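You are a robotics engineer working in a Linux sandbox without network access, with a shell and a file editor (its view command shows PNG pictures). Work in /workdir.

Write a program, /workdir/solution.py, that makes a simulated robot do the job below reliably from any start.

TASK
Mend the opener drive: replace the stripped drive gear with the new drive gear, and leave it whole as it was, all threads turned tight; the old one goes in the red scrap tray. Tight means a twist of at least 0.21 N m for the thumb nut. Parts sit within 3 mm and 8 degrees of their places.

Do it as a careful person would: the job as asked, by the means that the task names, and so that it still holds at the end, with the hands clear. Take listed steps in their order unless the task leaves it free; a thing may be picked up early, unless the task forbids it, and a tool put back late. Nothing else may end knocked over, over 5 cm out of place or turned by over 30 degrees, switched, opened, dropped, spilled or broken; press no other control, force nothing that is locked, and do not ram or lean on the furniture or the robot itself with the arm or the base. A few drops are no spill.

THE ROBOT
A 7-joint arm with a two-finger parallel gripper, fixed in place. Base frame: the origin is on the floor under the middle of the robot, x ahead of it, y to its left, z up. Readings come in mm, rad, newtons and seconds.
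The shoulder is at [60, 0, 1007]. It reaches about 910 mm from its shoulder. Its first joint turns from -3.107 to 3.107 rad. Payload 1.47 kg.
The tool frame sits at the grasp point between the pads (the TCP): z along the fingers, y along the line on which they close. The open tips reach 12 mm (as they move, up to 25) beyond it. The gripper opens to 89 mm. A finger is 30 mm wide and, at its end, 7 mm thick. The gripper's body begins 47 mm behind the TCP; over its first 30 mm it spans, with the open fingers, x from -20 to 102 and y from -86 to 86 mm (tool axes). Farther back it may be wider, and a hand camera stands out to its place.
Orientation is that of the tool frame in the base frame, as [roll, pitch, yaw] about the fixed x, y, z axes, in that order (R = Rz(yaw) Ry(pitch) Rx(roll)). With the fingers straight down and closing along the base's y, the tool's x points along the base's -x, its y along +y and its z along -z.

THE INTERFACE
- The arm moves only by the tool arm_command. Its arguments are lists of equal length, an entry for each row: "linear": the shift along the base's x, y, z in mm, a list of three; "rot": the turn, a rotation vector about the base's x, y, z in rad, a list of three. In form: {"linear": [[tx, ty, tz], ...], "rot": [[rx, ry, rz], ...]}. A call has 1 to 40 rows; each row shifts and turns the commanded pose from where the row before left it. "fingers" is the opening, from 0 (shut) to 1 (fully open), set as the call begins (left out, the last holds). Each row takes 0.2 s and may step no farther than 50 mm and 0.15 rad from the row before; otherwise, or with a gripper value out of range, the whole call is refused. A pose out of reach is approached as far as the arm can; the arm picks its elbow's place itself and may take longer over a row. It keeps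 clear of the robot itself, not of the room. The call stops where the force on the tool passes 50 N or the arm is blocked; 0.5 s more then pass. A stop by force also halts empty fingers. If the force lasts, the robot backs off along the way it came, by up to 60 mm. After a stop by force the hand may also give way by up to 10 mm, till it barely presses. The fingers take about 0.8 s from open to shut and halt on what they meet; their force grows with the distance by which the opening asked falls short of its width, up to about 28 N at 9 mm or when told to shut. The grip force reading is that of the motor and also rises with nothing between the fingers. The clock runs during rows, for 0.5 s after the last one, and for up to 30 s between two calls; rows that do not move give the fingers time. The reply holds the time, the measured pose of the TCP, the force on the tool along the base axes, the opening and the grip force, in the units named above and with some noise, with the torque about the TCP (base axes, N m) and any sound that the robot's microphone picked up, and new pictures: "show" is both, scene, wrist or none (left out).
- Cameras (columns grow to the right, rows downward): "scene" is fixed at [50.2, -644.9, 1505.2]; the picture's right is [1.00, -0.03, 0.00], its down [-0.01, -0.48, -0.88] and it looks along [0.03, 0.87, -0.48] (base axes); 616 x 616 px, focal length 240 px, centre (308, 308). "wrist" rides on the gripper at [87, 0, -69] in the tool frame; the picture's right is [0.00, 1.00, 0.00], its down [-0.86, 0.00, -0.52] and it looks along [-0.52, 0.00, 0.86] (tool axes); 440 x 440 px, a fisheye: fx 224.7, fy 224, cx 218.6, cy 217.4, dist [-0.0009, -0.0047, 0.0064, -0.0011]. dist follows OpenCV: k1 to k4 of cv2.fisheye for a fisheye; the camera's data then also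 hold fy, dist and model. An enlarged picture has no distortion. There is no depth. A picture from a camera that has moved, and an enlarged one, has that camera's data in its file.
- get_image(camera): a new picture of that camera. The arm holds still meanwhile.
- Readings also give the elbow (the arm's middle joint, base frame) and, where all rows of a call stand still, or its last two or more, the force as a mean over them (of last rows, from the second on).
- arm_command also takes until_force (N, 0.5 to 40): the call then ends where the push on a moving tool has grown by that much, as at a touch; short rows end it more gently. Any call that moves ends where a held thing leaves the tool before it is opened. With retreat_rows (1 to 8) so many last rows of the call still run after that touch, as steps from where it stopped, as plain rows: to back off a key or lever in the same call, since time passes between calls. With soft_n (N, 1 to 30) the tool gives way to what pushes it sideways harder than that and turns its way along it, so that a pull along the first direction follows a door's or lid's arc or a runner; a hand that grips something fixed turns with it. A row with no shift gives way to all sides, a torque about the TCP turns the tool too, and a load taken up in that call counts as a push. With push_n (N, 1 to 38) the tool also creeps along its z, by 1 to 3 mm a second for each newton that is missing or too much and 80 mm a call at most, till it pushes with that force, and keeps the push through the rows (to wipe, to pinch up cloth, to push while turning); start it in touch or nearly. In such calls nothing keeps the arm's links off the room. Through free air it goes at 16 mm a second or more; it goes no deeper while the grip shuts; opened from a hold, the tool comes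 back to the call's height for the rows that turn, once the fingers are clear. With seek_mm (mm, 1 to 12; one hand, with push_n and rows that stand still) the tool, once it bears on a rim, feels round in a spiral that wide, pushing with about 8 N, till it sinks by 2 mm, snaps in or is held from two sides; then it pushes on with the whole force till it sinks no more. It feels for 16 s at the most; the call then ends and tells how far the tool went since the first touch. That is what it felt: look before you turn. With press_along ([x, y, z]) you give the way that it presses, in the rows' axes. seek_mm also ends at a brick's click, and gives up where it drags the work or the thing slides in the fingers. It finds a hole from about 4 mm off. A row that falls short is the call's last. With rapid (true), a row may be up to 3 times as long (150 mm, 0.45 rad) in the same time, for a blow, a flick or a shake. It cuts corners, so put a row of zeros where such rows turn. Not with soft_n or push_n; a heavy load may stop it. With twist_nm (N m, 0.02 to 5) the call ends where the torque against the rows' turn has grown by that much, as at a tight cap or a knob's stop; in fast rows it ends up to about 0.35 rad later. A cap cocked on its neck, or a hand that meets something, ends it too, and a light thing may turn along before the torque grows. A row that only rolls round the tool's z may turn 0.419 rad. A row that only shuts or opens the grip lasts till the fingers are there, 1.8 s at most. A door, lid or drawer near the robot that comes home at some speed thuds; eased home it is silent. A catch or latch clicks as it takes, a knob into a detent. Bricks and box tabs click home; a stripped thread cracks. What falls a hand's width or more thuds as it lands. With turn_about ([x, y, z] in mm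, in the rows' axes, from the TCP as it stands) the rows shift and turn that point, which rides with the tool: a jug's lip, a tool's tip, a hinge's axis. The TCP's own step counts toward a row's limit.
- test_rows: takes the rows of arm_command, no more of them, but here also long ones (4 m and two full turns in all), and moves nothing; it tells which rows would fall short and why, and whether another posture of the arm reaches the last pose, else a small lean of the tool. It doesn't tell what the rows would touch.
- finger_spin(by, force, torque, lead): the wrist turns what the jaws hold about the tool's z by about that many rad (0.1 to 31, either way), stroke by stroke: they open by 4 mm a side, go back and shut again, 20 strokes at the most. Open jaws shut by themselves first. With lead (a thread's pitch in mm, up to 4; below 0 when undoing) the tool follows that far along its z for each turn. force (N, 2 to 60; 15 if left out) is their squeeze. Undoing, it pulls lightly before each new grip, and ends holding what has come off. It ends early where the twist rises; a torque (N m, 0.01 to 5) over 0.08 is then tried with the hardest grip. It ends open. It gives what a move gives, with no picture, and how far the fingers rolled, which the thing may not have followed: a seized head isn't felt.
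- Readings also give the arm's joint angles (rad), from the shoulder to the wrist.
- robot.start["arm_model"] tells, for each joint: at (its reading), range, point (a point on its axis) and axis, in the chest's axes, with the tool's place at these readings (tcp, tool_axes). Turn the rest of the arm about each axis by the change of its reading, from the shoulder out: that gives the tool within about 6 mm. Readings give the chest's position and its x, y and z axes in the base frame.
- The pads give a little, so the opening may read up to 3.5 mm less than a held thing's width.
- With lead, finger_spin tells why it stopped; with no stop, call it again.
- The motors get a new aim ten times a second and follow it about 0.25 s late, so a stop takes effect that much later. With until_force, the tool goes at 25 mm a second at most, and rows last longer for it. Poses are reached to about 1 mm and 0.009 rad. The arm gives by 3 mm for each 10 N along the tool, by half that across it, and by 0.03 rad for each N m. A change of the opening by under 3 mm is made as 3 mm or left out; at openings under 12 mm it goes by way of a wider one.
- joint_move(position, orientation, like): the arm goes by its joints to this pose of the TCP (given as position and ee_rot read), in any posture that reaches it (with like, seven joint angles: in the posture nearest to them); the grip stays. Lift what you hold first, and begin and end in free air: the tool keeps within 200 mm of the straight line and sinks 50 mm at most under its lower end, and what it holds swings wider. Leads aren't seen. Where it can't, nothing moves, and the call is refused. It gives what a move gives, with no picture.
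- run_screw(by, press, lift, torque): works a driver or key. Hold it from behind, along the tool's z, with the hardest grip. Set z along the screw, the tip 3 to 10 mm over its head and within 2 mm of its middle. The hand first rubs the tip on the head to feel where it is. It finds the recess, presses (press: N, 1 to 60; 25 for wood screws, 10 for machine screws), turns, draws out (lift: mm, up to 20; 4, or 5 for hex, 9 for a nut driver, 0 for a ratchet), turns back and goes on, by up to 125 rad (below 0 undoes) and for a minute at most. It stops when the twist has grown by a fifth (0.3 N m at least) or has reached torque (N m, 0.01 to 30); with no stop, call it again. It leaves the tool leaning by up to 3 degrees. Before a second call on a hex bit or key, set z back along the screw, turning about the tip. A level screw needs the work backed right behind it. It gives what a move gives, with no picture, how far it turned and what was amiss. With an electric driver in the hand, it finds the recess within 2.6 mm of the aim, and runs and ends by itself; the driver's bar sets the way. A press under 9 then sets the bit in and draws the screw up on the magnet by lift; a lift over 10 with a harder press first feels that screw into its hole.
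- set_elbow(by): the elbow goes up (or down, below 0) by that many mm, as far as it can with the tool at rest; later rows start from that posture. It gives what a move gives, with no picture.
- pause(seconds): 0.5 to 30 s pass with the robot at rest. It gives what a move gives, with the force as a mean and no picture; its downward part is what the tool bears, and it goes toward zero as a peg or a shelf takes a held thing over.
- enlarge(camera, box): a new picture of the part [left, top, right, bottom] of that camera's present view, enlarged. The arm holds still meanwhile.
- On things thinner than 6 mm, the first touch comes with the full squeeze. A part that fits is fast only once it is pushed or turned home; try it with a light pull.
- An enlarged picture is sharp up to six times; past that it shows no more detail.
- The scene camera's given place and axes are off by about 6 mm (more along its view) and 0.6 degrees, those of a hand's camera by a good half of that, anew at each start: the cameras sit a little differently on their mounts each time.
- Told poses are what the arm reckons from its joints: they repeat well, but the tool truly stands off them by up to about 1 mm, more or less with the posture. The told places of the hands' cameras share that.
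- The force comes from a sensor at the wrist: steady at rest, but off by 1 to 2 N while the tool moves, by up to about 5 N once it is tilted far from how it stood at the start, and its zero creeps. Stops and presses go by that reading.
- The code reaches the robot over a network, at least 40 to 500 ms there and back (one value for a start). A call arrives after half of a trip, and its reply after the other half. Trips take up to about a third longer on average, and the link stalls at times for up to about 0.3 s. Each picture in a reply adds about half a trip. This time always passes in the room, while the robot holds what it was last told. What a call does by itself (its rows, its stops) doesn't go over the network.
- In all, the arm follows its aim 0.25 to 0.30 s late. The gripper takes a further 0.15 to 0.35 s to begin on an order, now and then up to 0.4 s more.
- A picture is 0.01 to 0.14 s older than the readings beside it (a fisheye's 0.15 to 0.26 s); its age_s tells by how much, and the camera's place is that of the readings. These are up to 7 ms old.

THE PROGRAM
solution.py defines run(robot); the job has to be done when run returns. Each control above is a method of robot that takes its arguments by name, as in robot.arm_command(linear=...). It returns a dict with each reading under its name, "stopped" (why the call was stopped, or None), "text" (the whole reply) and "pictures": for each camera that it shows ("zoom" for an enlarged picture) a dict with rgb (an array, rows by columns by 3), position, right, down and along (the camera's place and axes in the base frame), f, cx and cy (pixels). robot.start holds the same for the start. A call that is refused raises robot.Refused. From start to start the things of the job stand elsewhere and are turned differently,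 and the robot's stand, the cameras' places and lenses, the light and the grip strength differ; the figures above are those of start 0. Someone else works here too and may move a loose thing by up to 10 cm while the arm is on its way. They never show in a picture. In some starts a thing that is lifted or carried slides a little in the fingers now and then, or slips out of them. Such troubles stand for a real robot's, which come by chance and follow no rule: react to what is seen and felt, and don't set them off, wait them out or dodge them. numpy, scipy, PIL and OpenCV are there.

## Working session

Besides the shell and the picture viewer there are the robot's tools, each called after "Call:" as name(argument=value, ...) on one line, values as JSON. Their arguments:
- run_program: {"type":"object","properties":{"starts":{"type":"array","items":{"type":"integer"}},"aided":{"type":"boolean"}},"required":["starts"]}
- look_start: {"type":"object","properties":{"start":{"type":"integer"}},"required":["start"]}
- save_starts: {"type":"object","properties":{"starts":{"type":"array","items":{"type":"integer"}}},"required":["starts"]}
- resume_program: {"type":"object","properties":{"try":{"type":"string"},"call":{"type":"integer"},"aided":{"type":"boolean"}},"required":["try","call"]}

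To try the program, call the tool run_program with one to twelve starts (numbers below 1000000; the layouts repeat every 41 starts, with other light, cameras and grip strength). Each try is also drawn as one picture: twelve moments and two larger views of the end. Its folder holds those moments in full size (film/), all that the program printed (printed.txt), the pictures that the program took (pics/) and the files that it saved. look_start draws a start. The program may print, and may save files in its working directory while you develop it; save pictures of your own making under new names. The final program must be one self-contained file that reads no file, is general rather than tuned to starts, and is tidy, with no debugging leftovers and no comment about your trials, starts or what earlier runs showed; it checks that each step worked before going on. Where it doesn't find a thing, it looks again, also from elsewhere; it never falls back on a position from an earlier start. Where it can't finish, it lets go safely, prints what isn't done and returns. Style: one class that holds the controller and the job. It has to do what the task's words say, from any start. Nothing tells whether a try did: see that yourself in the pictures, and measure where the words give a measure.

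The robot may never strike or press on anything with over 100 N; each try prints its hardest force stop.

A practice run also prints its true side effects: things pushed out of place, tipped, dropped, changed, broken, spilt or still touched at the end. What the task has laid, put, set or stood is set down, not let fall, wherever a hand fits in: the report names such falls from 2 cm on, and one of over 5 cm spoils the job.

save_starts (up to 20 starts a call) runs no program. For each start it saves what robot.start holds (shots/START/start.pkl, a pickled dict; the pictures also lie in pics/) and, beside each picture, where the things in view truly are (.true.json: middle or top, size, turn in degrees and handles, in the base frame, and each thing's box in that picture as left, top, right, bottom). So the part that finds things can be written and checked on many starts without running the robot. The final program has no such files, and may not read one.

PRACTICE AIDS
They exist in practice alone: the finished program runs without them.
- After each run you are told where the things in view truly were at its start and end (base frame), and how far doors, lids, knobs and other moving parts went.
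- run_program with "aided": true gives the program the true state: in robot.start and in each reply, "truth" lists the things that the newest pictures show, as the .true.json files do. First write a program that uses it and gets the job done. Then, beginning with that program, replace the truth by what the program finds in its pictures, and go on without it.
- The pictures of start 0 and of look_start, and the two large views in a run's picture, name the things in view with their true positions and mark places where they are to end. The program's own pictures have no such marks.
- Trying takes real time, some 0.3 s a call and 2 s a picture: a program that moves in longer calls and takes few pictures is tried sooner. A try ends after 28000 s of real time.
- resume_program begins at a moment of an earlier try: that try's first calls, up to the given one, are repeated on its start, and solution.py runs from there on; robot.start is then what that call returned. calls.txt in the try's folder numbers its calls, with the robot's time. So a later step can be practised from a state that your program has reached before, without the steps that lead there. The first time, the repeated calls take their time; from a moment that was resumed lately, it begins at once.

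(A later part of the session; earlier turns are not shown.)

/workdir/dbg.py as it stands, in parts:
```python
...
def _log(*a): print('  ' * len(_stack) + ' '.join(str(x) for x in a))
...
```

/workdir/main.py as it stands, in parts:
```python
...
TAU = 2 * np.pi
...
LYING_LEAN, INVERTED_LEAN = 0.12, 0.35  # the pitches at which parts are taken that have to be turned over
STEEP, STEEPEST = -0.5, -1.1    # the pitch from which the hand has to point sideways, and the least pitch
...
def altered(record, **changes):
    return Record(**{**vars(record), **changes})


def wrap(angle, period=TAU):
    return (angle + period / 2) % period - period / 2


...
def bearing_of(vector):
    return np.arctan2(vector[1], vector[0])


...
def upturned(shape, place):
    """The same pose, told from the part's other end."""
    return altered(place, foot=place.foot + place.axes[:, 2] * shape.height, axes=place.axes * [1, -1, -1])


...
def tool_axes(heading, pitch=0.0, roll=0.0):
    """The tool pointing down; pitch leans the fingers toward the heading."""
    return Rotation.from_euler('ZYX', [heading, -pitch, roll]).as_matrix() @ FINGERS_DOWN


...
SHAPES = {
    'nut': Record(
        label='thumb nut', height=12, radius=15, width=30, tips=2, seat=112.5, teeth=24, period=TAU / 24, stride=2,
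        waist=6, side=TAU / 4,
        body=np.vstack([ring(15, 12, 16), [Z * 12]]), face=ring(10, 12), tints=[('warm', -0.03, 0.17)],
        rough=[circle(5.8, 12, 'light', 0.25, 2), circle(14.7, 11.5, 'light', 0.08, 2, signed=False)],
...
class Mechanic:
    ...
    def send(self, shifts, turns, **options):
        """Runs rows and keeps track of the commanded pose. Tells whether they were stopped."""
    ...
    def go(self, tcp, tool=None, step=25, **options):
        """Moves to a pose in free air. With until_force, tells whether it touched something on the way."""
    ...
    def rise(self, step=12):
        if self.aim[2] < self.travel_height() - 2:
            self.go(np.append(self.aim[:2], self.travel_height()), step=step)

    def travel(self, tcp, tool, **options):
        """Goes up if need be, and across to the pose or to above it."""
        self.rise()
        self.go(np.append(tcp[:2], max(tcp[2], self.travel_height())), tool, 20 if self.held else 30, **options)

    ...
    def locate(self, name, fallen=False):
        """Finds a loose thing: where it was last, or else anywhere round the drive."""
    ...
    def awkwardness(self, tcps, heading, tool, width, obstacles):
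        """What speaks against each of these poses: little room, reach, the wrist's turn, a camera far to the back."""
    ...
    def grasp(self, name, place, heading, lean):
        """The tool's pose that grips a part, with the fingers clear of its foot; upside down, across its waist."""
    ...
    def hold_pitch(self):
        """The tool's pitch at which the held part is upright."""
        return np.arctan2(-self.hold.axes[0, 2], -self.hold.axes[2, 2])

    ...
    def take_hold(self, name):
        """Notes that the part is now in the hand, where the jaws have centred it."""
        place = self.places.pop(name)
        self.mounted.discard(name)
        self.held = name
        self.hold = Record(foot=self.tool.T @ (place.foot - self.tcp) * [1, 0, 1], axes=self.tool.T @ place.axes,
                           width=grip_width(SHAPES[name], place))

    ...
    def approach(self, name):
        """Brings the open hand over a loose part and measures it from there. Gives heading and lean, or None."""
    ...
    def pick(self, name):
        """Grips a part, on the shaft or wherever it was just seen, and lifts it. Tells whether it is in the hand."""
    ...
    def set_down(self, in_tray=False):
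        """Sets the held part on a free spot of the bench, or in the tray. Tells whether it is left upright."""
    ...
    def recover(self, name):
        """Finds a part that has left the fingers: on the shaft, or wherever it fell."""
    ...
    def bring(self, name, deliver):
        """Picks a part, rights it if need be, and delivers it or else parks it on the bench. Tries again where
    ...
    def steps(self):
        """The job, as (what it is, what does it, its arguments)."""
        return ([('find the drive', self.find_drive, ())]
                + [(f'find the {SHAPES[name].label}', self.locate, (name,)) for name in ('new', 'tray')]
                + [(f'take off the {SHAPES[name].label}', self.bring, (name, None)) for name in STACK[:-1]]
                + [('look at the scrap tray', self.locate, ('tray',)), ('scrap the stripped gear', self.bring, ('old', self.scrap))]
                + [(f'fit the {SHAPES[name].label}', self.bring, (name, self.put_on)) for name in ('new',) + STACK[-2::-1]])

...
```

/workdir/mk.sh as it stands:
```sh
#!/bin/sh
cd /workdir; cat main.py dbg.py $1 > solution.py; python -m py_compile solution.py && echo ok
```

```bash
cd /workdir && cat > h_flip.py <<'EOF'


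def _rest(m, tilt):
    m.plan_rest = lambda: (float(np.clip(wrap(m.hold_pitch() + tilt), STEEPEST, 0.42)), tilt)
    aw = m.awkwardness
    m.awkwardness = lambda tcps, h, tool, w, o: aw(tcps, h, tool, w, o) if tilt > 0 or abs(tool[2, 0] + np.sin(LYING_LEAN)) > 1e-6 else aw(tcps, h + np.pi, tool_axes(h + np.pi, LYING_LEAN), w, o)
    try: m.set_down()
    finally: del m.plan_rest, m.awkwardness

def _take(m, name, place, heading, lean, width):
    tcp, tool = m.grasp(name, place, heading, lean)
    m.travel(tcp, tool, fingers=(width + 12) / 89)
    m.go(tcp + Z * 50, tool, step=20)
    m.go(tcp, tool, step=5, until_force=8)
    m.send([0 * Z], [0 * Z], fingers=0.0)
    if m.reply['grip_width'] < 10: raise InterruptedError
    m.take_hold(name); m.hold.width = m.reply['grip_width']; m.rise(step=6)

def _forget(m, name):
    p = m.places[name]
    m.places[name] = Record(foot=np.append(p.foot[:2], m.origin[2] + 100), axes=np.eye(3))

def _lay(m, name):
    _log('HOOK lay', name)
    shape = SHAPES[name]
    m.locate(name)
    place = m.places[name]
    obstacles = m.obstacles(name, m.origin[2])
    heading = min((m.bearing - k * TAU / 16 for k in range(9)), key=lambda h: m.awkwardness(m.grasp(name, place, h, 0.35)[0][None], h, tool_axes(h, 0.35), 2 * shape.radius, obstacles)[0])
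    _take(m, name, place, heading, 0.35, shape.width)
    _rest(m, -shape.side)
    _forget(m, name)

def _invert(m, name):
    _log('HOOK invert', name)
    shape = SHAPES[name]
    m.locate(name, fallen=True)
    place = m.places[name]
    if abs(place.axes[2, 2]) > 0.5: return
    m.places[name] = upturned(shape, place) if name != 'bush' else place
    if name == 'bush':
        m.approach(name); place = m.places[name]
        fake = altered(place, foot=place.foot + place.axes[:, 2] * 14, axes=place.axes * [1, -1, -1])
        _take(m, name, fake, bearing_of(place.axes[:, 2]), 0.12, 28)
    else:
        if not m.pick(name): return
        m.hold = upturned(shape, m.hold)
    _rest(m, TAU / 2)
    _forget(m, name)

def _trial(m, name, invert, right=True):
    try:
        _lay(m, name)
        if invert: _invert(m, name)
    except InterruptedError:
        _log('HOOK slip'); m.recover(name)
    _log('HOOK recover', name)
    m.bring(name, None) if right else m.locate(name, fallen=True)
    _log('HOOK done', name)

def HOOK(m):
    s = m.steps()
    T = lambda *a: [('x', _trial, (m,) + a)]
    if int(m.robot.start['pictures']['wrist']['rgb'].astype(int).sum()) % 2:
        m.steps = lambda: s[:4] + T('nut', False) + s[4:5] + T('limit', False) + s[5:7] + T('bush', False) + s[7:]
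    else:
        m.steps = lambda: s[:4] + T('nut', True, False) + s[4:7] + T('bush', True) + s[7:]
EOF
./mk.sh h_flip.py
```

```text
ok
```

Call:
run_program(starts=[42,55,56,57,59,60], aided=true)

```text
start 42: the program ran to its end; ended at 1223 s after 678 calls; force stops 0; side effects: none; picture: runs/025_start42/film.png
truly, at the start (base frame, mm): new drive gear middle [530.0, -29.0, 758.0], turned 78.0 degrees; shaft bracket middle [650.0, 10.0, 830.0], turned -90.0 degrees; limit gear middle [650.0, 10.0, 844.0], turned -90.0 degrees; thumb nut middle [650.0, 10.0, 858.0], turned -90.0 degrees; stripped drive gear middle [650.0, 10.0, 804.0], turned -90.0 degrees; scrap top [618.0, 247.0, 744.0], turned -84.0 degrees
truly, at the end (base frame, mm): new drive gear middle [650.0, 11.0, 804.0], turned -90.0 degrees; shaft bracket middle [650.0, 11.0, 830.0], turned -91.0 degrees; limit gear middle [650.0, 10.0, 844.0], turned 177.0 degrees; thumb nut middle [650.0, 10.0, 858.0], turned -34.0 degrees; stripped drive gear middle [620.0, 250.0, 762.0], turned -90.0 degrees; scrap top [618.0, 247.0, 744.0], turned -84.0 degrees; red scrap tray middle [618.0, 247.0, 755.0], turned -84.0 degrees; leaflet middle [949.0, 56.0, 873.0], turned -100.0 degrees
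55   
        . 661 t1195 [0. 0. 0.] [-0.    0.   -0.03] () -> [650.5, 9.0, 879.9] F [-0.6, -2.7, 1.6] T 0.07 w 29.6 q7 1.585   
        . 662 t1196 [0. 0. 0.] [-0.    0.   -0.03] () -> [650.5, 9.3, 879.9] F [2.1, -2.8, 0.2] T 0.09 w 29.6 q7 1.613   
        . 663 t1198 [0. 0. 0.] [-0.    0.   -0.03] () -> [650.7, 9.5, 879.8] F [-0.5, -2.9, 1.3] T 0.07 w 29.6 q7 1.641   
        . 664 t1199 [0. 0. 0.] [-0.    0.   -0.03] () -> [650.7, 9.9, 879.8] F [0.0, -2.9, 0.6] T 0.05 w 29.6 q7 1.667   
        . 665 t1200 [0. 0. 0.] [-0.    0.   -0.03] () -> [650.5, 10.3, 879.8] F [-0.3, -1.0, 1.2] T 0.03 w 29.3 q7 1.7   
        . 666 t1202 [0. 0. 0.] [-0.    0.   -0.03] () -> [650.6, 10.6, 879.8] F [0.3, 0.3, 1.0] T 0.09 w 29.3 q7 1.726   
        . 667 t1203 [0. 0. 0.] [-0.    0.   -0.03] () -> [650.6, 10.6, 879.8] F [1.7, -0.2, 0.1] T 0.14 w 29.3 q7 1.751   
        . 668 t1205 [0. 0. 0.] [-0.    0.   -0.03] () -> [650.6, 10.7, 879.8] F [1.4, 0.0, 0.3] T 0.11 w 28.7 q7 1.78   
        . 669 t1206 [0. 0. 0.] [-0.    0.   -0.03] () -> [650.7, 10.8, 879.7] F [-1.1, 0.1, 1.6] T 0.25 w 28.7 q7 1.805   
        . 670 t1208 [0. 0. 0.] [-0.    0.   -0.03] () -> [650.9, 10.7, 879.8] F [1.3, -0.1, 0.3] T 0.16 w 29.3 q7 1.834   
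        . 671 t1209 [0. 0. 0.] [-0.    0.   -0.03] () -> [651.0, 10.8, 879.8] F [-0.7, 0.2, 1.3] T 0.32 w 29.3 q7 1.864   
      < tighten True  cpu 0.0
      . 672 t1210 [0. 0. 0.] [0. 0. 0.] ((fingers, 0.47)) -> [651.0, 10.8, 879.8] F [0.4, -0.3, 0.4] T 0.02 w 42.3 q7 1.866   
      . 673 t1212 [ 0.    0.   23.06] [-0. -0.  0.] () -> [650.8, 10.0, 902.9] F [0.3, -0.1, 0.1] T 0.02 w 42.3 q7 1.869   
      . 674 t1213 [ 0.  -0.6  0. ] [-0.  0. -0.] () -> [650.8, 10.1, 902.5] F [0.3, 0.0, 0.3] T 0.01 w 42.3 q7 1.869   
    < screw_on True  cpu 0.2
    > on_shaft (nut)  t1213 call 674
      . 675 t1219 [0.17 0.31 0.  ] [ 0.  -0.   3.5] ((fingers, 1.00)) -> [650.5, 9.5, 903.4] F [0.5, 0.1, 0.4] T 0.02 w 88.4 q7 -1.45   
      * view 116
      ~ fit P([650.73   9.63 852.18] yaw -93.8 tilt 0.1 sc 0.85)
    < on_shaft P([650.73   9.63 852.18] yaw -93.8 tilt 0.1 sc 0.85) ERR [ 0.72 -0.37  0.18] yaw 0.2 tilt 0.1 vs 0 cpu 0.1
  < put_on True  cpu 0.5
< bring None  cpu 6.7
The drive is mended and the stripped gear is in the scrap tray.
> withdraw ()  t1220 call 677
  . 678 t1223 [-90.     0.04 102.  ] [ 0. -0.  0.] ((fingers, 1.00)) -> [561.1, 10.5, 1005.0] F [0.3, -0.2, 0.2] T 0.01 w 88.7 q7 -1.524   
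< withdraw None  cpu 0.0
END t 1223.2 calls 678 views 117

start 55: the program ran to its end; ended at 521 s after 310 calls; force stops 1, the hardest at 50 N; side effects: none; picture: runs/025_start55/film.png
truly, at the start (base frame, mm): new drive gear middle [565.0, 423.0, 758.0], turned -25.0 degrees; shaft bracket middle [417.0, 502.0, 830.0], turned -45.0 degrees; limit gear middle [417.0, 502.0, 844.0], turned -45.0 degrees; thumb nut middle [417.0, 502.0, 858.0], turned -45.0 degrees; stripped drive gear middle [417.0, 502.0, 804.0], turned -45.0 degrees; scrap top [292.0, 685.0, 744.0], turned -6.0 degrees; seed fence middle [6.0, 749.0, 763.0], turned -45.0 degrees; seed fence middle [36.0, 779.0, 763.0], turned -45.0 degrees
truly, at the end (base frame, mm): new drive gear middle [565.0, 423.0, 758.0], turned -25.0 degrees; shaft bracket middle [417.0, 502.0, 830.0], turned -45.0 degrees; limit gear middle [417.0, 502.0, 844.0], turned -45.0 degrees; thumb nut middle [369.0, 436.0, 746.0], turned 148.0 degrees; stripped drive gear middle [417.0, 502.0, 804.0], turned -45.0 degrees; scrap top [292.0, 685.0, 744.0], turned -6.0 degrees; red scrap tray middle [292.0, 685.0, 755.0], turned -6.0 degrees; leaflet middle [645.0, 731.0, 873.0], turned -57.0 degrees
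436.09 740.13] yaw -2.3 tilt 0.0 sc 0.85) ERR [0.32 0.09 0.13] yaw -0.3 tilt 0.0 vs 0 cpu 0.2
    < sight True ERR [0.32 0.09 0.13] yaw -0.3 tilt 0.0 vs 0 cpu 0.3
  < locate None  cpu 0.3
  > pick (nut)  t503 call 301
    > approach (nut)  t503 call 301
      > plan_grasp (nut)  t503 call 301
      < plan_grasp (0.00, 0.24)  cpu 0.1
      . 302 t507 [-6.08 -0.64  0.  ] [-0.09 -0.22  0.79] ((fingers, 0.47)) -> [362.0, 436.6, 903.2] F [-0.1, 0.1, -0.7] T -0.01 w 42.0 q7 -1.798   ['stops so far: 1, the hardest at 50 N']
      . 303 t508 [0.85 0.   0.  ] [-0.  0.  0.] ((fingers, 0.47)) -> [363.2, 436.6, 903.4] F [0.3, 0.3, -0.7] T -0.02 w 42.0 q7 -1.794   ['stops so far: 1, the hardest at 50 N']
      . 304 t510 [  0.    0.  -83.5] [ 0. -0.  0.] () -> [363.4, 437.0, 819.5] F [0.3, 0.1, -0.6] T -0.01 w 42.0 q7 -1.63   ['stops so far: 1, the hardest at 50 N']
      . 305 t511 [ 0.   -0.33  0.  ] [-0. -0. -0.] () -> [363.7, 436.8, 819.8] F [0.1, 0.2, -0.6] T -0.02 w 42.0 q7 -1.632   ['stops so far: 1, the hardest at 50 N']
      > inspect (nut, P([369.32 436.09 740.13] yaw -167.3 tilt 0.0 sc 0.85))  t511 call 305
        * view 56
        ~ fit P([369.57 436.63 740.2 ] yaw -167.6 tilt 0.3 sc 0.85)
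      < inspect P([369.49 436.64 740.24] yaw -167.5 tilt 0.0 sc 0.88) ERR [0.49 0.64 0.24] yaw -0.5 tilt 0.0 vs 0 cpu 0.2
    < approach (0.00, 0.24)  cpu 0.3
    . 308 t516 [  0.17   0.43 -49.88] [-0. -0. -0.] ((until_force, 8)) -> [363.8, 437.1, 779.3] F [0.0, -1.0, 0.5] T -0.02 w 42.0 q7 -1.543  stopped in row 10: the force on the tool changed by as much as was asked; the commanded po ['stops so far: 1, the hardest at 50 N']
  < pick False  cpu 0.3
< bring RAISED RuntimeError('the thumb nut could not be brought to its place')
Stopped: the thumb nut could not be brought to its place. Not done: x, take off the limit gear, x, take off the shaft bracket, take off the bronze bushing, x, look at the scrap tray, scrap the stripped gear, fit the new drive gear, fit the bronze bushing, fit the shaft bracket, fit the limit gear, fit the thumb nut.
> withdraw ()  t516 call 308
  . 309 t519 [  0.     0.   123.89] [ 0. -0.  0.] () -> [363.7, 435.8, 903.5] F [0.1, 0.1, -0.8] T -0.01 w 42.0 q7 -1.799   ['stops so far: 1, the hardest at 50 N']
  . 310 t521 [-10.01   2.18 102.  ] [ 0.09  0.22 -0.79] ((fingers, 1.00)) -> [353.8, 438.1, 1005.8] F [0.0, 0.2, -0.4] T -0.01 w 88.4 q7 -1.281   ['stops so far: 1, the hardest at 50 N']
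< withdraw None  cpu 0.0
END t 521.3 calls 310 views 57

start 56: the program ran to its end; ended at 1469 s after 813 calls; force stops 0; side effects: none; picture: runs/025_start56/film.png
truly, at the start (base frame, mm): new drive gear middle [539.0, -145.0, 758.0], turned 8.0 degrees; shaft bracket middle [650.0, -40.0, 830.0], turned -90.0 degrees; limit gear middle [650.0, -40.0, 844.0], turned -90.0 degrees; thumb nut middle [650.0, -40.0, 858.0], turned -90.0 degrees; stripped drive gear middle [650.0, -40.0, 804.0], turned -90.0 degrees; scrap top [627.0, 168.0, 744.0], turned -98.0 degrees; red scrap tray middle [627.0, 168.0, 755.0], turned -98.0 degrees
truly, at the end (base frame, mm): new drive gear middle [650.0, -40.0, 804.0], turned -90.0 degrees; shaft bracket middle [650.0, -40.0, 830.0], turned -90.0 degrees; limit gear middle [650.0, -40.0, 844.0], turned 132.0 degrees; thumb nut middle [650.0, -40.0, 858.0], turned -87.0 degrees; stripped drive gear middle [625.0, 166.0, 762.0], turned -90.0 degrees; scrap top [627.0, 168.0, 744.0], turned -98.0 degrees; red scrap tray middle [627.0, 168.0, 755.0], turned -98.0 degrees; leaflet middle [890.0, 16.0, 873.0], turned -103.0 degrees
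_nm, 0.13)) -> [649.6, -39.6, 878.9] F [-1.6, 0.4, -0.8] T -0.08 w 29.6 q7 1.368  stopped in row 19: the torque grew by the amount asked; the commanded pose is now the meas 
      > tighten (-0.01)  t1441 call 797
        . 798 t1442 [0. 0. 0.] [-0.   -0.   -0.03] () -> [649.6, -39.6, 878.9] F [-1.2, 0.3, -0.6] T 0.02 w 29.2 q7 1.393   
        . 799 t1444 [0. 0. 0.] [-0.   -0.   -0.03] () -> [649.6, -39.6, 878.9] F [-0.9, 0.3, -1.0] T 0.03 w 29.2 q7 1.419   
        . 800 t1445 [0. 0. 0.] [-0.   -0.   -0.03] () -> [649.6, -39.6, 878.9] F [-0.1, 0.0, -0.8] T 0.06 w 29.2 q7 1.443   
        . 801 t1447 [0. 0. 0.] [-0.   -0.   -0.03] () -> [649.6, -39.6, 878.9] F [-0.2, 0.0, -1.1] T 0.08 w 29.2 q7 1.475   
        . 802 t1448 [0. 0. 0.] [-0.   -0.   -0.03] () -> [649.6, -39.5, 878.9] F [-0.3, 0.0, -1.3] T 0.14 w 29.2 q7 1.499   
        . 803 t1450 [0. 0. 0.] [-0.   -0.   -0.03] () -> [649.6, -39.5, 878.9] F [-2.2, 0.5, -0.5] T 0.11 w 28.9 q7 1.531   
        . 804 t1451 [0. 0. 0.] [-0.   -0.   -0.03] () -> [649.6, -39.4, 878.8] F [0.6, 0.0, -1.1] T 0.17 w 28.9 q7 1.555   
        . 805 t1453 [0. 0. 0.] [-0.   -0.   -0.03] () -> [649.7, -39.3, 878.8] F [1.0, 0.2, -0.8] T 0.17 w 29.2 q7 1.587   
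        . 806 t1454 [0. 0. 0.] [-0.   -0.   -0.03] () -> [649.7, -39.2, 878.8] F [0.9, 0.2, -1.2] T 0.18 w 29.2 q7 1.614   
        . 807 t1456 [0. 0. 0.] [-0.   -0.   -0.03] () -> [649.8, -39.1, 878.8] F [-2.2, 0.9, 0.1] T 0.35 w 29.2 q7 1.637   
      < tighten True  cpu 0.0
      . 808 t1457 [0. 0. 0.] [0. 0. 0.] ((fingers, 0.47)) -> [649.8, -39.8, 878.9] F [-0.6, 0.2, -1.0] T -0.02 w 42.5 q7 1.646   
      . 809 t1458 [ 0.    0.   23.44] [-0.  0. -0.] () -> [649.4, -40.0, 903.1] F [-0.7, 0.3, -0.8] T -0.02 w 42.5 q7 1.653   
    < screw_on True  cpu 0.2
    > on_shaft (nut)  t1458 call 809
      . 810 t1465 [-0.02  0.15 -0.16] [0.  0.  3.4] ((fingers, 1.00)) -> [649.7, -39.1, 902.4] F [-1.1, -0.1, -0.9] T -0.02 w 88.8 q7 -1.576   
      * view 144
      ~ fit P([649.69 -39.62 851.51] yaw -86.8 tilt 0.1 sc 0.87)
    < on_shaft P([649.69 -39.62 851.51] yaw -86.8 tilt 0.1 sc 0.87) ERR [-0.32  0.38 -0.49] yaw 0.2 tilt 0.1 vs 0 cpu 0.1
  < put_on True  cpu 0.5
< bring None  cpu 9.0
The drive is mended and the stripped gear is in the scrap tray.
> withdraw ()  t1466 call 812
  . 813 t1469 [-90.   -0.2 102. ] [ 0.  0. -0.] ((fingers, 1.00)) -> [559.4, -39.3, 1004.5] F [-0.6, 0.3, -0.9] T -0.02 w 88.8 q7 -1.642   
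< withdraw None  cpu 0.0
END t 1468.8 calls 813 views 145

start 57: the program ran to its end; ended at 1130 s after 733 calls; force stops 0; side effects: none; picture: runs/025_start57/film.png
truly, at the start (base frame, mm): new drive gear middle [456.0, 223.0, 758.0], turned 157.0 degrees; shaft bracket middle [382.0, 396.0, 830.0], turned -45.0 degrees; limit gear middle [382.0, 396.0, 844.0], turned -45.0 degrees; thumb nut middle [382.0, 396.0, 858.0], turned -45.0 degrees; stripped drive gear middle [382.0, 396.0, 804.0], turned -45.0 degrees; scrap top [250.0, 504.0, 744.0], turned -34.0 degrees; seed fence middle [-29.0, 643.0, 763.0], turned -45.0 degrees; feeder perch middle [34.0, 706.0, 771.0], turned -45.0 degrees; seed fence middle [1.0, 672.0, 763.0], turned -45.0 degrees; red scrap tray middle [250.0, 504.0, 755.0], turned -34.0 degrees; feeder perch middle [64.0, 735.0, 771.0], turned -45.0 degrees
truly, at the end (base frame, mm): new drive gear middle [382.0, 396.0, 804.0], turned -45.0 degrees; shaft bracket middle [382.0, 397.0, 830.0], turned -45.0 degrees; limit gear middle [382.0, 396.0, 844.0], turned -49.0 degrees; thumb nut middle [382.0, 396.0, 858.0], turned 31.0 degrees; stripped drive gear middle [250.0, 504.0, 762.0], turned -45.0 degrees; scrap top [250.0, 504.0, 744.0], turned -34.0 degrees; red scrap tray middle [250.0, 504.0, 755.0], turned -34.0 degrees
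 [381.9, 395.9, 880.6] F [-1.4, -0.3, 2.2] T 0.03 w 30.0 q7 -1.911   
      . 718 t1109 [ 0.    0.   -0.93] [ 0.   -0.   -3.91] ((twist_nm, 0.13)) -> [381.8, 396.0, 879.8] F [-0.1, 0.9, 0.3] T -0.03 w 29.3 q7 0.354  stopped in row 14: the torque grew by the amount asked; the commanded pose is now the meas 
      > tighten (0.03)  t1109 call 718
        . 719 t1110 [0. 0. 0.] [-0.    0.   -0.03] () -> [381.8, 396.0, 879.8] F [-0.3, 0.3, 0.1] T 0.06 w 29.3 q7 0.379   
        . 720 t1111 [0. 0. 0.] [-0.    0.   -0.03] () -> [381.7, 396.0, 879.8] F [-0.7, 0.1, 0.1] T 0.04 w 29.3 q7 0.41   
        . 721 t1112 [0. 0. 0.] [-0.    0.   -0.03] () -> [381.7, 396.0, 879.8] F [-0.7, 0.0, 0.1] T 0.05 w 29.3 q7 0.44   
        . 722 t1114 [0. 0. 0.] [-0.    0.   -0.03] () -> [381.7, 396.0, 879.8] F [-0.7, 0.3, 0.2] T 0.19 w 29.3 q7 0.466   
        . 723 t1115 [0. 0. 0.] [-0.    0.   -0.03] () -> [381.7, 396.0, 879.8] F [-0.3, 0.1, 0.3] T 0.1 w 29.3 q7 0.492   
        . 724 t1116 [0. 0. 0.] [-0.    0.   -0.03] () -> [381.7, 396.0, 879.8] F [-0.6, 0.2, 0.4] T 0.18 w 28.8 q7 0.525   
        . 725 t1117 [0. 0. 0.] [-0.    0.   -0.03] () -> [381.7, 396.0, 879.8] F [-1.1, -0.2, 0.4] T 0.24 w 28.8 q7 0.552   
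        . 726 t1119 [0. 0. 0.] [-0.    0.   -0.03] () -> [381.7, 396.0, 879.8] F [-0.7, 0.3, 0.0] T 0.19 w 29.3 q7 0.581   
        . 727 t1120 [0. 0. 0.] [-0.    0.   -0.03] () -> [381.7, 396.0, 879.8] F [-0.8, 0.8, 0.1] T 0.35 w 29.3 q7 0.609   
      < tighten True  cpu 0.0
      . 728 t1121 [0. 0. 0.] [0. 0. 0.] ((fingers, 0.47)) -> [381.7, 396.0, 879.8] F [-0.8, 0.5, 0.0] T 0.02 w 42.4 q7 0.618   
      . 729 t1122 [ 0.    0.   23.06] [-0. -0.  0.] () -> [381.7, 395.8, 903.3] F [-1.0, 0.3, -0.3] T 0.02 w 42.4 q7 0.623   
    < screw_on True  cpu 0.1
    > on_shaft (nut)  t1122 call 729
      . 730 t1126 [ 0.15 -0.05  0.  ] [-0.   -0.    2.11] ((fingers, 1.00)) -> [382.1, 395.6, 903.5] F [-1.0, 0.4, 0.1] T 0.02 w 88.8 q7 -1.456   
      * view 157
      ~ fit P([382.11 395.74 852.25] yaw -43.5 tilt 0.2 sc 0.84)
    < on_shaft P([382.11 395.74 852.25] yaw -43.5 tilt 0.2 sc 0.84) ERR [ 0.12 -0.28  0.25] yaw 0.5 tilt 0.2 vs 0 cpu 0.2
  < put_on True  cpu 0.5
< bring None  cpu 3.6
The drive is mended and the stripped gear is in the scrap tray.
> withdraw ()  t1128 call 732
  . 733 t1130 [-63.57 -63.71 101.96] [0. 0. 0.] ((fingers, 1.00)) -> [318.3, 332.0, 1004.9] F [-0.8, -0.3, 0.1] T 0.03 w 88.8 q7 -1.475   
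< withdraw None  cpu 0.0
END t 1129.5 calls 733 views 158

start 59: the program ran to its end; ended at 1345 s after 861 calls; force stops 0; side effects: none; picture: runs/025_start59/film.png
truly, at the start (base frame, mm): new drive gear middle [558.0, -92.0, 758.0], turned -54.0 degrees; shaft bracket middle [600.0, 60.0, 830.0], turned -90.0 degrees; limit gear middle [600.0, 60.0, 844.0], turned -90.0 degrees; thumb nut middle [600.0, 60.0, 858.0], turned -90.0 degrees; stripped drive gear middle [600.0, 60.0, 804.0], turned -90.0 degrees; scrap top [578.0, 289.0, 744.0], turned -111.0 degrees; seed fence middle [484.0, 525.0, 763.0], turned -90.0 degrees; feeder perch middle [573.0, 525.0, 771.0], turned -90.0 degrees; seed fence middle [526.0, 525.0, 763.0], turned -90.0 degrees; red scrap tray middle [578.0, 289.0, 755.0], turned -111.0 degrees; feeder perch middle [615.0, 525.0, 771.0], turned -90.0 degrees
truly, at the end (base frame, mm): new drive gear middle [600.0, 60.0, 804.0], turned -91.0 degrees; shaft bracket middle [600.0, 60.0, 830.0], turned -91.0 degrees; limit gear middle [600.0, 61.0, 844.0], turned -93.0 degrees; thumb nut middle [600.0, 60.0, 858.0], turned -41.0 degrees; stripped drive gear middle [580.0, 289.0, 762.0], turned -90.0 degrees; scrap top [578.0, 289.0, 744.0], turned -111.0 degrees; red scrap tray middle [578.0, 289.0, 755.0], turned -111.0 degrees
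   . 844 t1321 [0. 0. 0.] [ 0.   -0.   -0.03] () -> [599.9, 60.8, 880.7] F [-1.3, 2.3, 0.8] T 0.06 w 29.7 q7 0.824   
        . 845 t1322 [0. 0. 0.] [ 0.   -0.   -0.03] () -> [600.1, 60.7, 880.7] F [-1.1, 2.7, 0.7] T 0.05 w 29.7 q7 0.85   
        . 846 t1324 [0. 0. 0.] [ 0.   -0.   -0.03] () -> [600.4, 60.3, 880.7] F [-0.5, 2.2, 0.5] T 0.06 w 29.1 q7 0.878   
        . 847 t1325 [0. 0. 0.] [ 0.   -0.   -0.03] () -> [600.3, 60.3, 880.7] F [0.0, 0.8, 0.3] T 0.08 w 29.1 q7 0.913   
        . 848 t1326 [0. 0. 0.] [ 0.   -0.   -0.03] () -> [600.3, 60.3, 880.7] F [0.0, -0.1, 0.1] T 0.12 w 29.1 q7 0.935   
        . 849 t1327 [0. 0. 0.] [ 0.   -0.   -0.03] () -> [600.3, 60.4, 880.7] F [-0.3, 0.2, 0.4] T 0.18 w 29.1 q7 0.967   
        . 850 t1328 [0. 0. 0.] [ 0.   -0.   -0.03] () -> [600.3, 60.4, 880.7] F [-1.0, -0.2, 0.4] T 0.15 w 28.8 q7 0.998   
        . 851 t1330 [0. 0. 0.] [ 0.   -0.   -0.03] () -> [600.2, 60.5, 880.6] F [0.1, 0.1, 0.1] T 0.23 w 28.8 q7 1.023   
        . 852 t1331 [0. 0. 0.] [ 0.   -0.   -0.03] () -> [600.2, 60.5, 880.6] F [0.8, 0.0, 0.1] T 0.29 w 29.1 q7 1.054   
        . 853 t1332 [0. 0. 0.] [ 0.   -0.   -0.03] () -> [600.3, 60.4, 880.6] F [-1.9, 1.8, 0.5] T 0.23 w 29.1 q7 1.077   
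        . 854 t1334 [0. 0. 0.] [ 0.   -0.   -0.03] () -> [600.4, 60.2, 880.6] F [-0.8, 0.1, 0.1] T 0.28 w 29.1 q7 1.103   
        . 855 t1335 [0. 0. 0.] [ 0.   -0.   -0.03] () -> [600.3, 60.3, 880.6] F [1.2, 0.3, 0.1] T 0.36 w 29.1 q7 1.131   
      < tighten True  cpu 0.0
      . 856 t1336 [0. 0. 0.] [0. 0. 0.] ((fingers, 0.47)) -> [600.3, 60.3, 880.6] F [-0.5, -0.1, 0.2] T 0.01 w 41.7 q7 1.14   
      . 857 t1337 [ 0.    0.   22.96] [ 0. -0. -0.] () -> [600.1, 60.1, 904.0] F [0.0, -0.1, 0.1] T 0.0 w 41.7 q7 1.143   
    < screw_on True  cpu 0.1
    > on_shaft (nut)  t1337 call 857
      . 858 t1342 [ 0.09 -0.45  0.  ] [-0.    0.    2.64] ((fingers, 1.00)) -> [600.3, 60.3, 903.8] F [-0.4, -0.3, 0.1] T 0.0 w 88.8 q7 -1.415   
      * view 179
      ~ fit P([600.15  60.08 853.25] yaw -86.0 tilt 0.1 sc 0.85)
    < on_shaft P([600.15  60.08 853.25] yaw -86.0 tilt 0.1 sc 0.85) ERR [0.14 0.08 1.25] yaw 0.0 tilt 0.1 vs 0 cpu 0.1
  < put_on True  cpu 0.5
< bring None  cpu 10.1
The drive is mended and the stripped gear is in the scrap tray.
> withdraw ()  t1343 call 860
  . 861 t1345 [-90.    -0.24 102.  ] [ 0.  0. -0.] ((fingers, 1.00)) -> [509.8, 60.1, 1005.7] F [-0.3, -0.1, 0.2] T 0.0 w 88.8 q7 -1.457   
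< withdraw None  cpu 0.0
END t 1345.1 calls 861 views 180

start 60: the program ran to its end; ended at 1170 s after 701 calls; force stops 0; side effects: none; picture: runs/025_start60/film.png
truly, at the start (base frame, mm): new drive gear middle [553.0, 450.0, 758.0], turned -59.0 degrees; shaft bracket middle [453.0, 537.0, 830.0], turned -45.0 degrees; limit gear middle [453.0, 537.0, 844.0], turned -45.0 degrees; thumb nut middle [453.0, 537.0, 858.0], turned -45.0 degrees; stripped drive gear middle [453.0, 537.0, 804.0], turned -45.0 degrees; scrap top [267.0, 595.0, 744.0], turned -43.0 degrees
truly, at the end (base frame, mm): new drive gear middle [452.0, 538.0, 804.0], turned -44.0 degrees; shaft bracket middle [452.0, 538.0, 830.0], turned -45.0 degrees; limit gear middle [452.0, 538.0, 844.0], turned -45.0 degrees; thumb nut middle [453.0, 537.0, 858.0], turned -173.0 degrees; stripped drive gear middle [268.0, 593.0, 762.0], turned -45.0 degrees; scrap top [267.0, 595.0, 744.0], turned -43.0 degrees; red scrap tray middle [267.0, 595.0, 755.0], turned -43.0 degrees
 F [-0.6, 0.4, 2.7] T -0.03 w 29.9 q7 -1.759   
      . 686 t1141 [ 0.   0.  -0.9] [-0.   -0.   -3.76] ((twist_nm, 0.13)) -> [452.6, 537.6, 880.8] F [0.0, 0.4, 0.9] T -0.06 w 29.9 q7 1.763   
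      . 687 t1143 [0.  0.  1.2] [0. 0. 0.] () -> [452.6, 537.6, 880.8] F [0.1, 0.9, -1.6] T -0.06 w 29.9 q7 1.759   
      . 688 t1145 [0. 0. 0.] [0. 0. 0.] ((fingers, 0.47)) -> [452.5, 537.7, 882.2] F [-0.2, 0.4, 0.3] T -0.01 w 42.0 q7 1.759   
      . 689 t1148 [0. 0. 0.] [0.   0.   3.76] () -> [452.8, 537.5, 881.8] F [-0.4, 0.6, -0.2] T -0.02 w 42.0 q7 -1.756   
      . 690 t1149 [ 0.    0.   -0.55] [-0. -0.  0.] () -> [452.6, 537.7, 882.1] F [-0.5, 0.4, 0.3] T -0.03 w 42.0 q7 -1.754   
      . 691 t1150 [ 0.    0.   -0.85] [-0. -0.  0.] () -> [452.6, 537.7, 880.8] F [-0.3, 0.4, 0.2] T -0.02 w 42.0 q7 -1.754   
      . 692 t1152 [0. 0. 0.] [0. 0. 0.] ((fingers, 0.00)) -> [452.6, 537.7, 880.9] F [-0.3, 0.5, 0.4] T -0.02 w 29.6 q7 -1.754   
      . 693 t1153 [ 0.   0.  -1.2] [0. 0. 0.] () -> [452.6, 537.7, 880.9] F [-0.4, 0.0, 2.1] T 0.0 w 29.6 q7 -1.754   
      . 694 t1157 [ 0.   0.  -0.9] [-0.   -0.   -3.75] ((twist_nm, 0.13)) -> [453.1, 537.2, 879.8] F [0.7, 0.7, 0.9] T -0.11 w 29.6 q7 1.656  stopped in row 19: the torque grew by the amount asked; the commanded pose is now the meas 
      > tighten (-0.02)  t1157 call 694
        . 695 t1158 [0. 0. 0.] [ 0.    0.   -0.03] () -> [453.0, 537.4, 879.8] F [-0.5, -3.2, 1.6] T 0.3 w 29.6 q7 1.67   
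      < tighten True  cpu 0.0
      . 696 t1160 [0. 0. 0.] [0. 0. 0.] ((fingers, 0.47)) -> [452.4, 538.1, 879.7] F [-0.3, 0.6, 0.3] T -0.03 w 41.7 q7 1.676   
      . 697 t1161 [ 0.    0.   23.35] [0. 0. 0.] () -> [452.3, 538.0, 903.4] F [-0.4, 0.3, 0.0] T -0.04 w 41.7 q7 1.677   
    < screw_on True  cpu 0.1
    > on_shaft (nut)  t1161 call 697
      . 698 t1167 [-0.6   0.18  0.  ] [-0.   -0.    3.14] ((fingers, 1.00)) -> [452.1, 538.0, 903.2] F [-0.4, 0.5, 0.3] T -0.02 w 88.7 q7 -1.267   
      * view 140
      ~ fit P([452.48 537.41 852.76] yaw -52.3 tilt 0.1 sc 0.87)
    < on_shaft P([452.48 537.41 852.76] yaw -52.3 tilt 0.1 sc 0.87) ERR [-0.52  0.42  0.76] yaw 0.7 tilt 0.1 vs 0 cpu 0.1
  < put_on True  cpu 0.4
< bring None  cpu 6.7
The drive is mended and the stripped gear is in the scrap tray.
> withdraw ()  t1168 call 700
  . 701 t1170 [-63.26 -64.01 102.  ] [-0. -0. -0.] ((fingers, 1.00)) -> [389.1, 473.9, 1005.6] F [0.2, 0.9, 0.7] T -0.02 w 88.7 q7 -1.272   
< withdraw None  cpu 0.0
END t 1170.0 calls 701 views 141
```

```bash
cd /workdir; cat > sk.sh <<'EOF'
#!/bin/sh
# skeleton of a run's log
grep -E "HOOK|RAISED|< (inspect|measure_hold|pick|set_down|put_on|sight_lying|plan_grasp|plan_rest|slide_on|recover)|> bring|stopped in row.*(passed|left)" runs/$1/printed.txt | sed -e 's/^ *//' -e 's/cpu.*//' | cut -c1-${2:-190} | uniq
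EOF
chmod +x sk.sh; ./sk.sh 025_start55 | head -70
```

```text
< inspect P([565.27 423.07 740.41] yaw 154.9 tilt 0.0 sc 1.02) ERR [0.28 0.07 0.41] yaw -0.1 tilt 0.0 vs 0 
> bring (nut, None)  t62 call 44
< pick True  
< measure_hold True ERR [0.57 0.63 0.33] yaw -0.3 tilt 1.1 vs 1 hold P([ 0.92  0.12 28.26] yaw -57.4 tilt 178.9 sc -1.00) pitch 0.016 
< plan_rest (0.02, 0.00)  
< set_down True  
HOOK lay nut
< inspect P([289.99 464.05 740.08] yaw -1.9 tilt 0.0 sc 0.86) ERR [-0.01  0.05  0.08] yaw 0.1 tilt 0.0 vs 0 
HOOK slip
< inspect P([364.45 422.06 740.11] yaw 3.4 tilt 0.0 sc 0.81) ERR [0.45 0.06 0.11] yaw 0.4 tilt 0.0 vs 0 
< recover None  
HOOK recover nut
> bring (nut, None)  t284 call 166
< inspect P([363.88 422.32 740.1 ] yaw 3.6 tilt 0.0 sc 0.86) ERR [-0.12  0.32  0.1 ] yaw 0.6 tilt 0.0 vs 0 
< plan_grasp (4.13, -0.35)  
< inspect P([364.68 424.32 744.7 ] yaw -161.9 tilt 5.1 sc 0.85) ERR [0.46 1.83 4.68] yaw 0.1 tilt 5.1 vs 0 
. 177 t301 [0. 0. 0.] [0. 0. 0.] ((fingers, 0.00)) -> [360.2, 415.7, 779.3] F [0.0, -0.8, 2.0] T 0.01 w 0.0 q7 -0.047  stopped in row 1: the force on the tool passed its limit at 50 N (the r
< pick False  
< inspect P([364.41 429.49 740.09] yaw -2.6 tilt 0.0 sc 0.88) ERR [-0.59  0.49  0.09] yaw 0.4 tilt 0.0 vs 0 
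< plan_grasp (4.13, -0.35)  
< inspect P([365.85 431.69 745.04] yaw -167.5 tilt 5.5 sc 0.79) ERR [0.54 2.21 5.01] yaw 0.5 tilt 5.5 vs 0 
< pick False  
< inspect P([369.03 436.28 740.1 ] yaw -2.1 tilt 0.0 sc 0.86) ERR [0.03 0.28 0.1 ] yaw -0.1 tilt 0.0 vs 0 
< plan_grasp (0.00, 0.24)  
< inspect P([369.62 436.49 740.3 ] yaw -167.6 tilt 0.0 sc 0.87) ERR [0.62 0.49 0.3 ] yaw -0.6 tilt 0.0 vs 0 
< pick False  
< inspect P([369.18 436.04 740.12] yaw -2.3 tilt 0.0 sc 0.87) ERR [0.18 0.04 0.12] yaw -0.3 tilt 0.0 vs 0 
< plan_grasp (0.00, 0.24)  
< inspect P([369.47 436.61 740.31] yaw -167.5 tilt 0.0 sc 0.87) ERR [0.47 0.61 0.31] yaw -0.5 tilt 0.0 vs 0 
< pick False  
< inspect P([369.17 436.21 740.1 ] yaw -2.3 tilt 0.0 sc 0.85) ERR [0.17 0.21 0.1 ] yaw -0.3 tilt 0.0 vs 0 
< plan_grasp (0.00, 0.24)  
< inspect P([369.59 436.56 740.18] yaw -167.6 tilt 0.0 sc 0.89) ERR [0.59 0.56 0.18] yaw -0.6 tilt 0.0 vs 0 
< pick False  
< inspect P([369.43 436.14 740.11] yaw -2.2 tilt 0.0 sc 0.85) ERR [0.43 0.14 0.11] yaw -0.2 tilt 0.0 vs 0 
< plan_grasp (0.00, 0.24)  
< inspect P([369.66 436.63 740.27] yaw -167.5 tilt 0.0 sc 0.88) ERR [0.66 0.63 0.27] yaw -0.5 tilt 0.0 vs 0 
< pick False  
< inspect P([369.24 436.19 740.12] yaw -2.2 tilt 0.0 sc 0.84) ERR [0.24 0.19 0.12] yaw -0.2 tilt 0.0 vs 0 
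< plan_grasp (0.00, 0.24)  
< inspect P([369.47 436.66 740.33] yaw -167.6 tilt 0.0 sc 0.88) ERR [0.47 0.66 0.33] yaw -0.6 tilt 0.0 vs 0 
< pick False  
< inspect P([369.16 436.45 740.13] yaw -2.4 tilt 0.0 sc 0.85) ERR [0.16 0.45 0.13] yaw -0.4 tilt 0.0 vs 0 
< plan_grasp (0.00, 0.24)  
< inspect P([369.55 436.35 740.28] yaw -167.6 tilt 0.0 sc 0.89) ERR [0.55 0.35 0.28] yaw -0.6 tilt 0.0 vs 0 
< pick False  
< inspect P([369.25 436.55 740.11] yaw -2.5 tilt 0.0 sc 0.85) ERR [0.25 0.55 0.11] yaw -0.5 tilt 0.0 vs 0 
< plan_grasp (0.00, 0.24)  
< inspect P([369.56 436.38 740.24] yaw -167.6 tilt 0.0 sc 0.88) ERR [0.56 0.38 0.24] yaw -0.6 tilt 0.0 vs 0 
< pick False  
< inspect P([369.04 436.13 740.11] yaw -2.2 tilt 0.0 sc 0.83) ERR [0.04 0.13 0.11] yaw -0.2 tilt 0.0 vs 0 
< plan_grasp (0.00, 0.24)  
< inspect P([369.65 436.56 740.34] yaw -167.5 tilt 0.0 sc 0.88) ERR [0.65 0.56 0.34] yaw -0.5 tilt 0.0 vs 0 
< pick False  
< inspect P([369.39 436.1  740.13] yaw -2.4 tilt 0.0 sc 0.83) ERR [0.39 0.1  0.13] yaw -0.4 tilt 0.0 vs 0 
< plan_grasp (0.00, 0.24)  
< inspect P([369.53 436.71 740.26] yaw -167.5 tilt 0.0 sc 0.88) ERR [0.53 0.71 0.26] yaw -0.5 tilt 0.0 vs 0 
< pick False  
< inspect P([369.32 436.09 740.13] yaw -2.3 tilt 0.0 sc 0.85) ERR [0.32 0.09 0.13] yaw -0.3 tilt 0.0 vs 0 
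< plan_grasp (0.00, 0.24)  
< inspect P([369.49 436.64 740.24] yaw -167.5 tilt 0.0 sc 0.88) ERR [0.49 0.64 0.24] yaw -0.5 tilt 0.0 vs 0 
< pick False  
< bring RAISED RuntimeError('the thumb nut could not be brought to its place')
```

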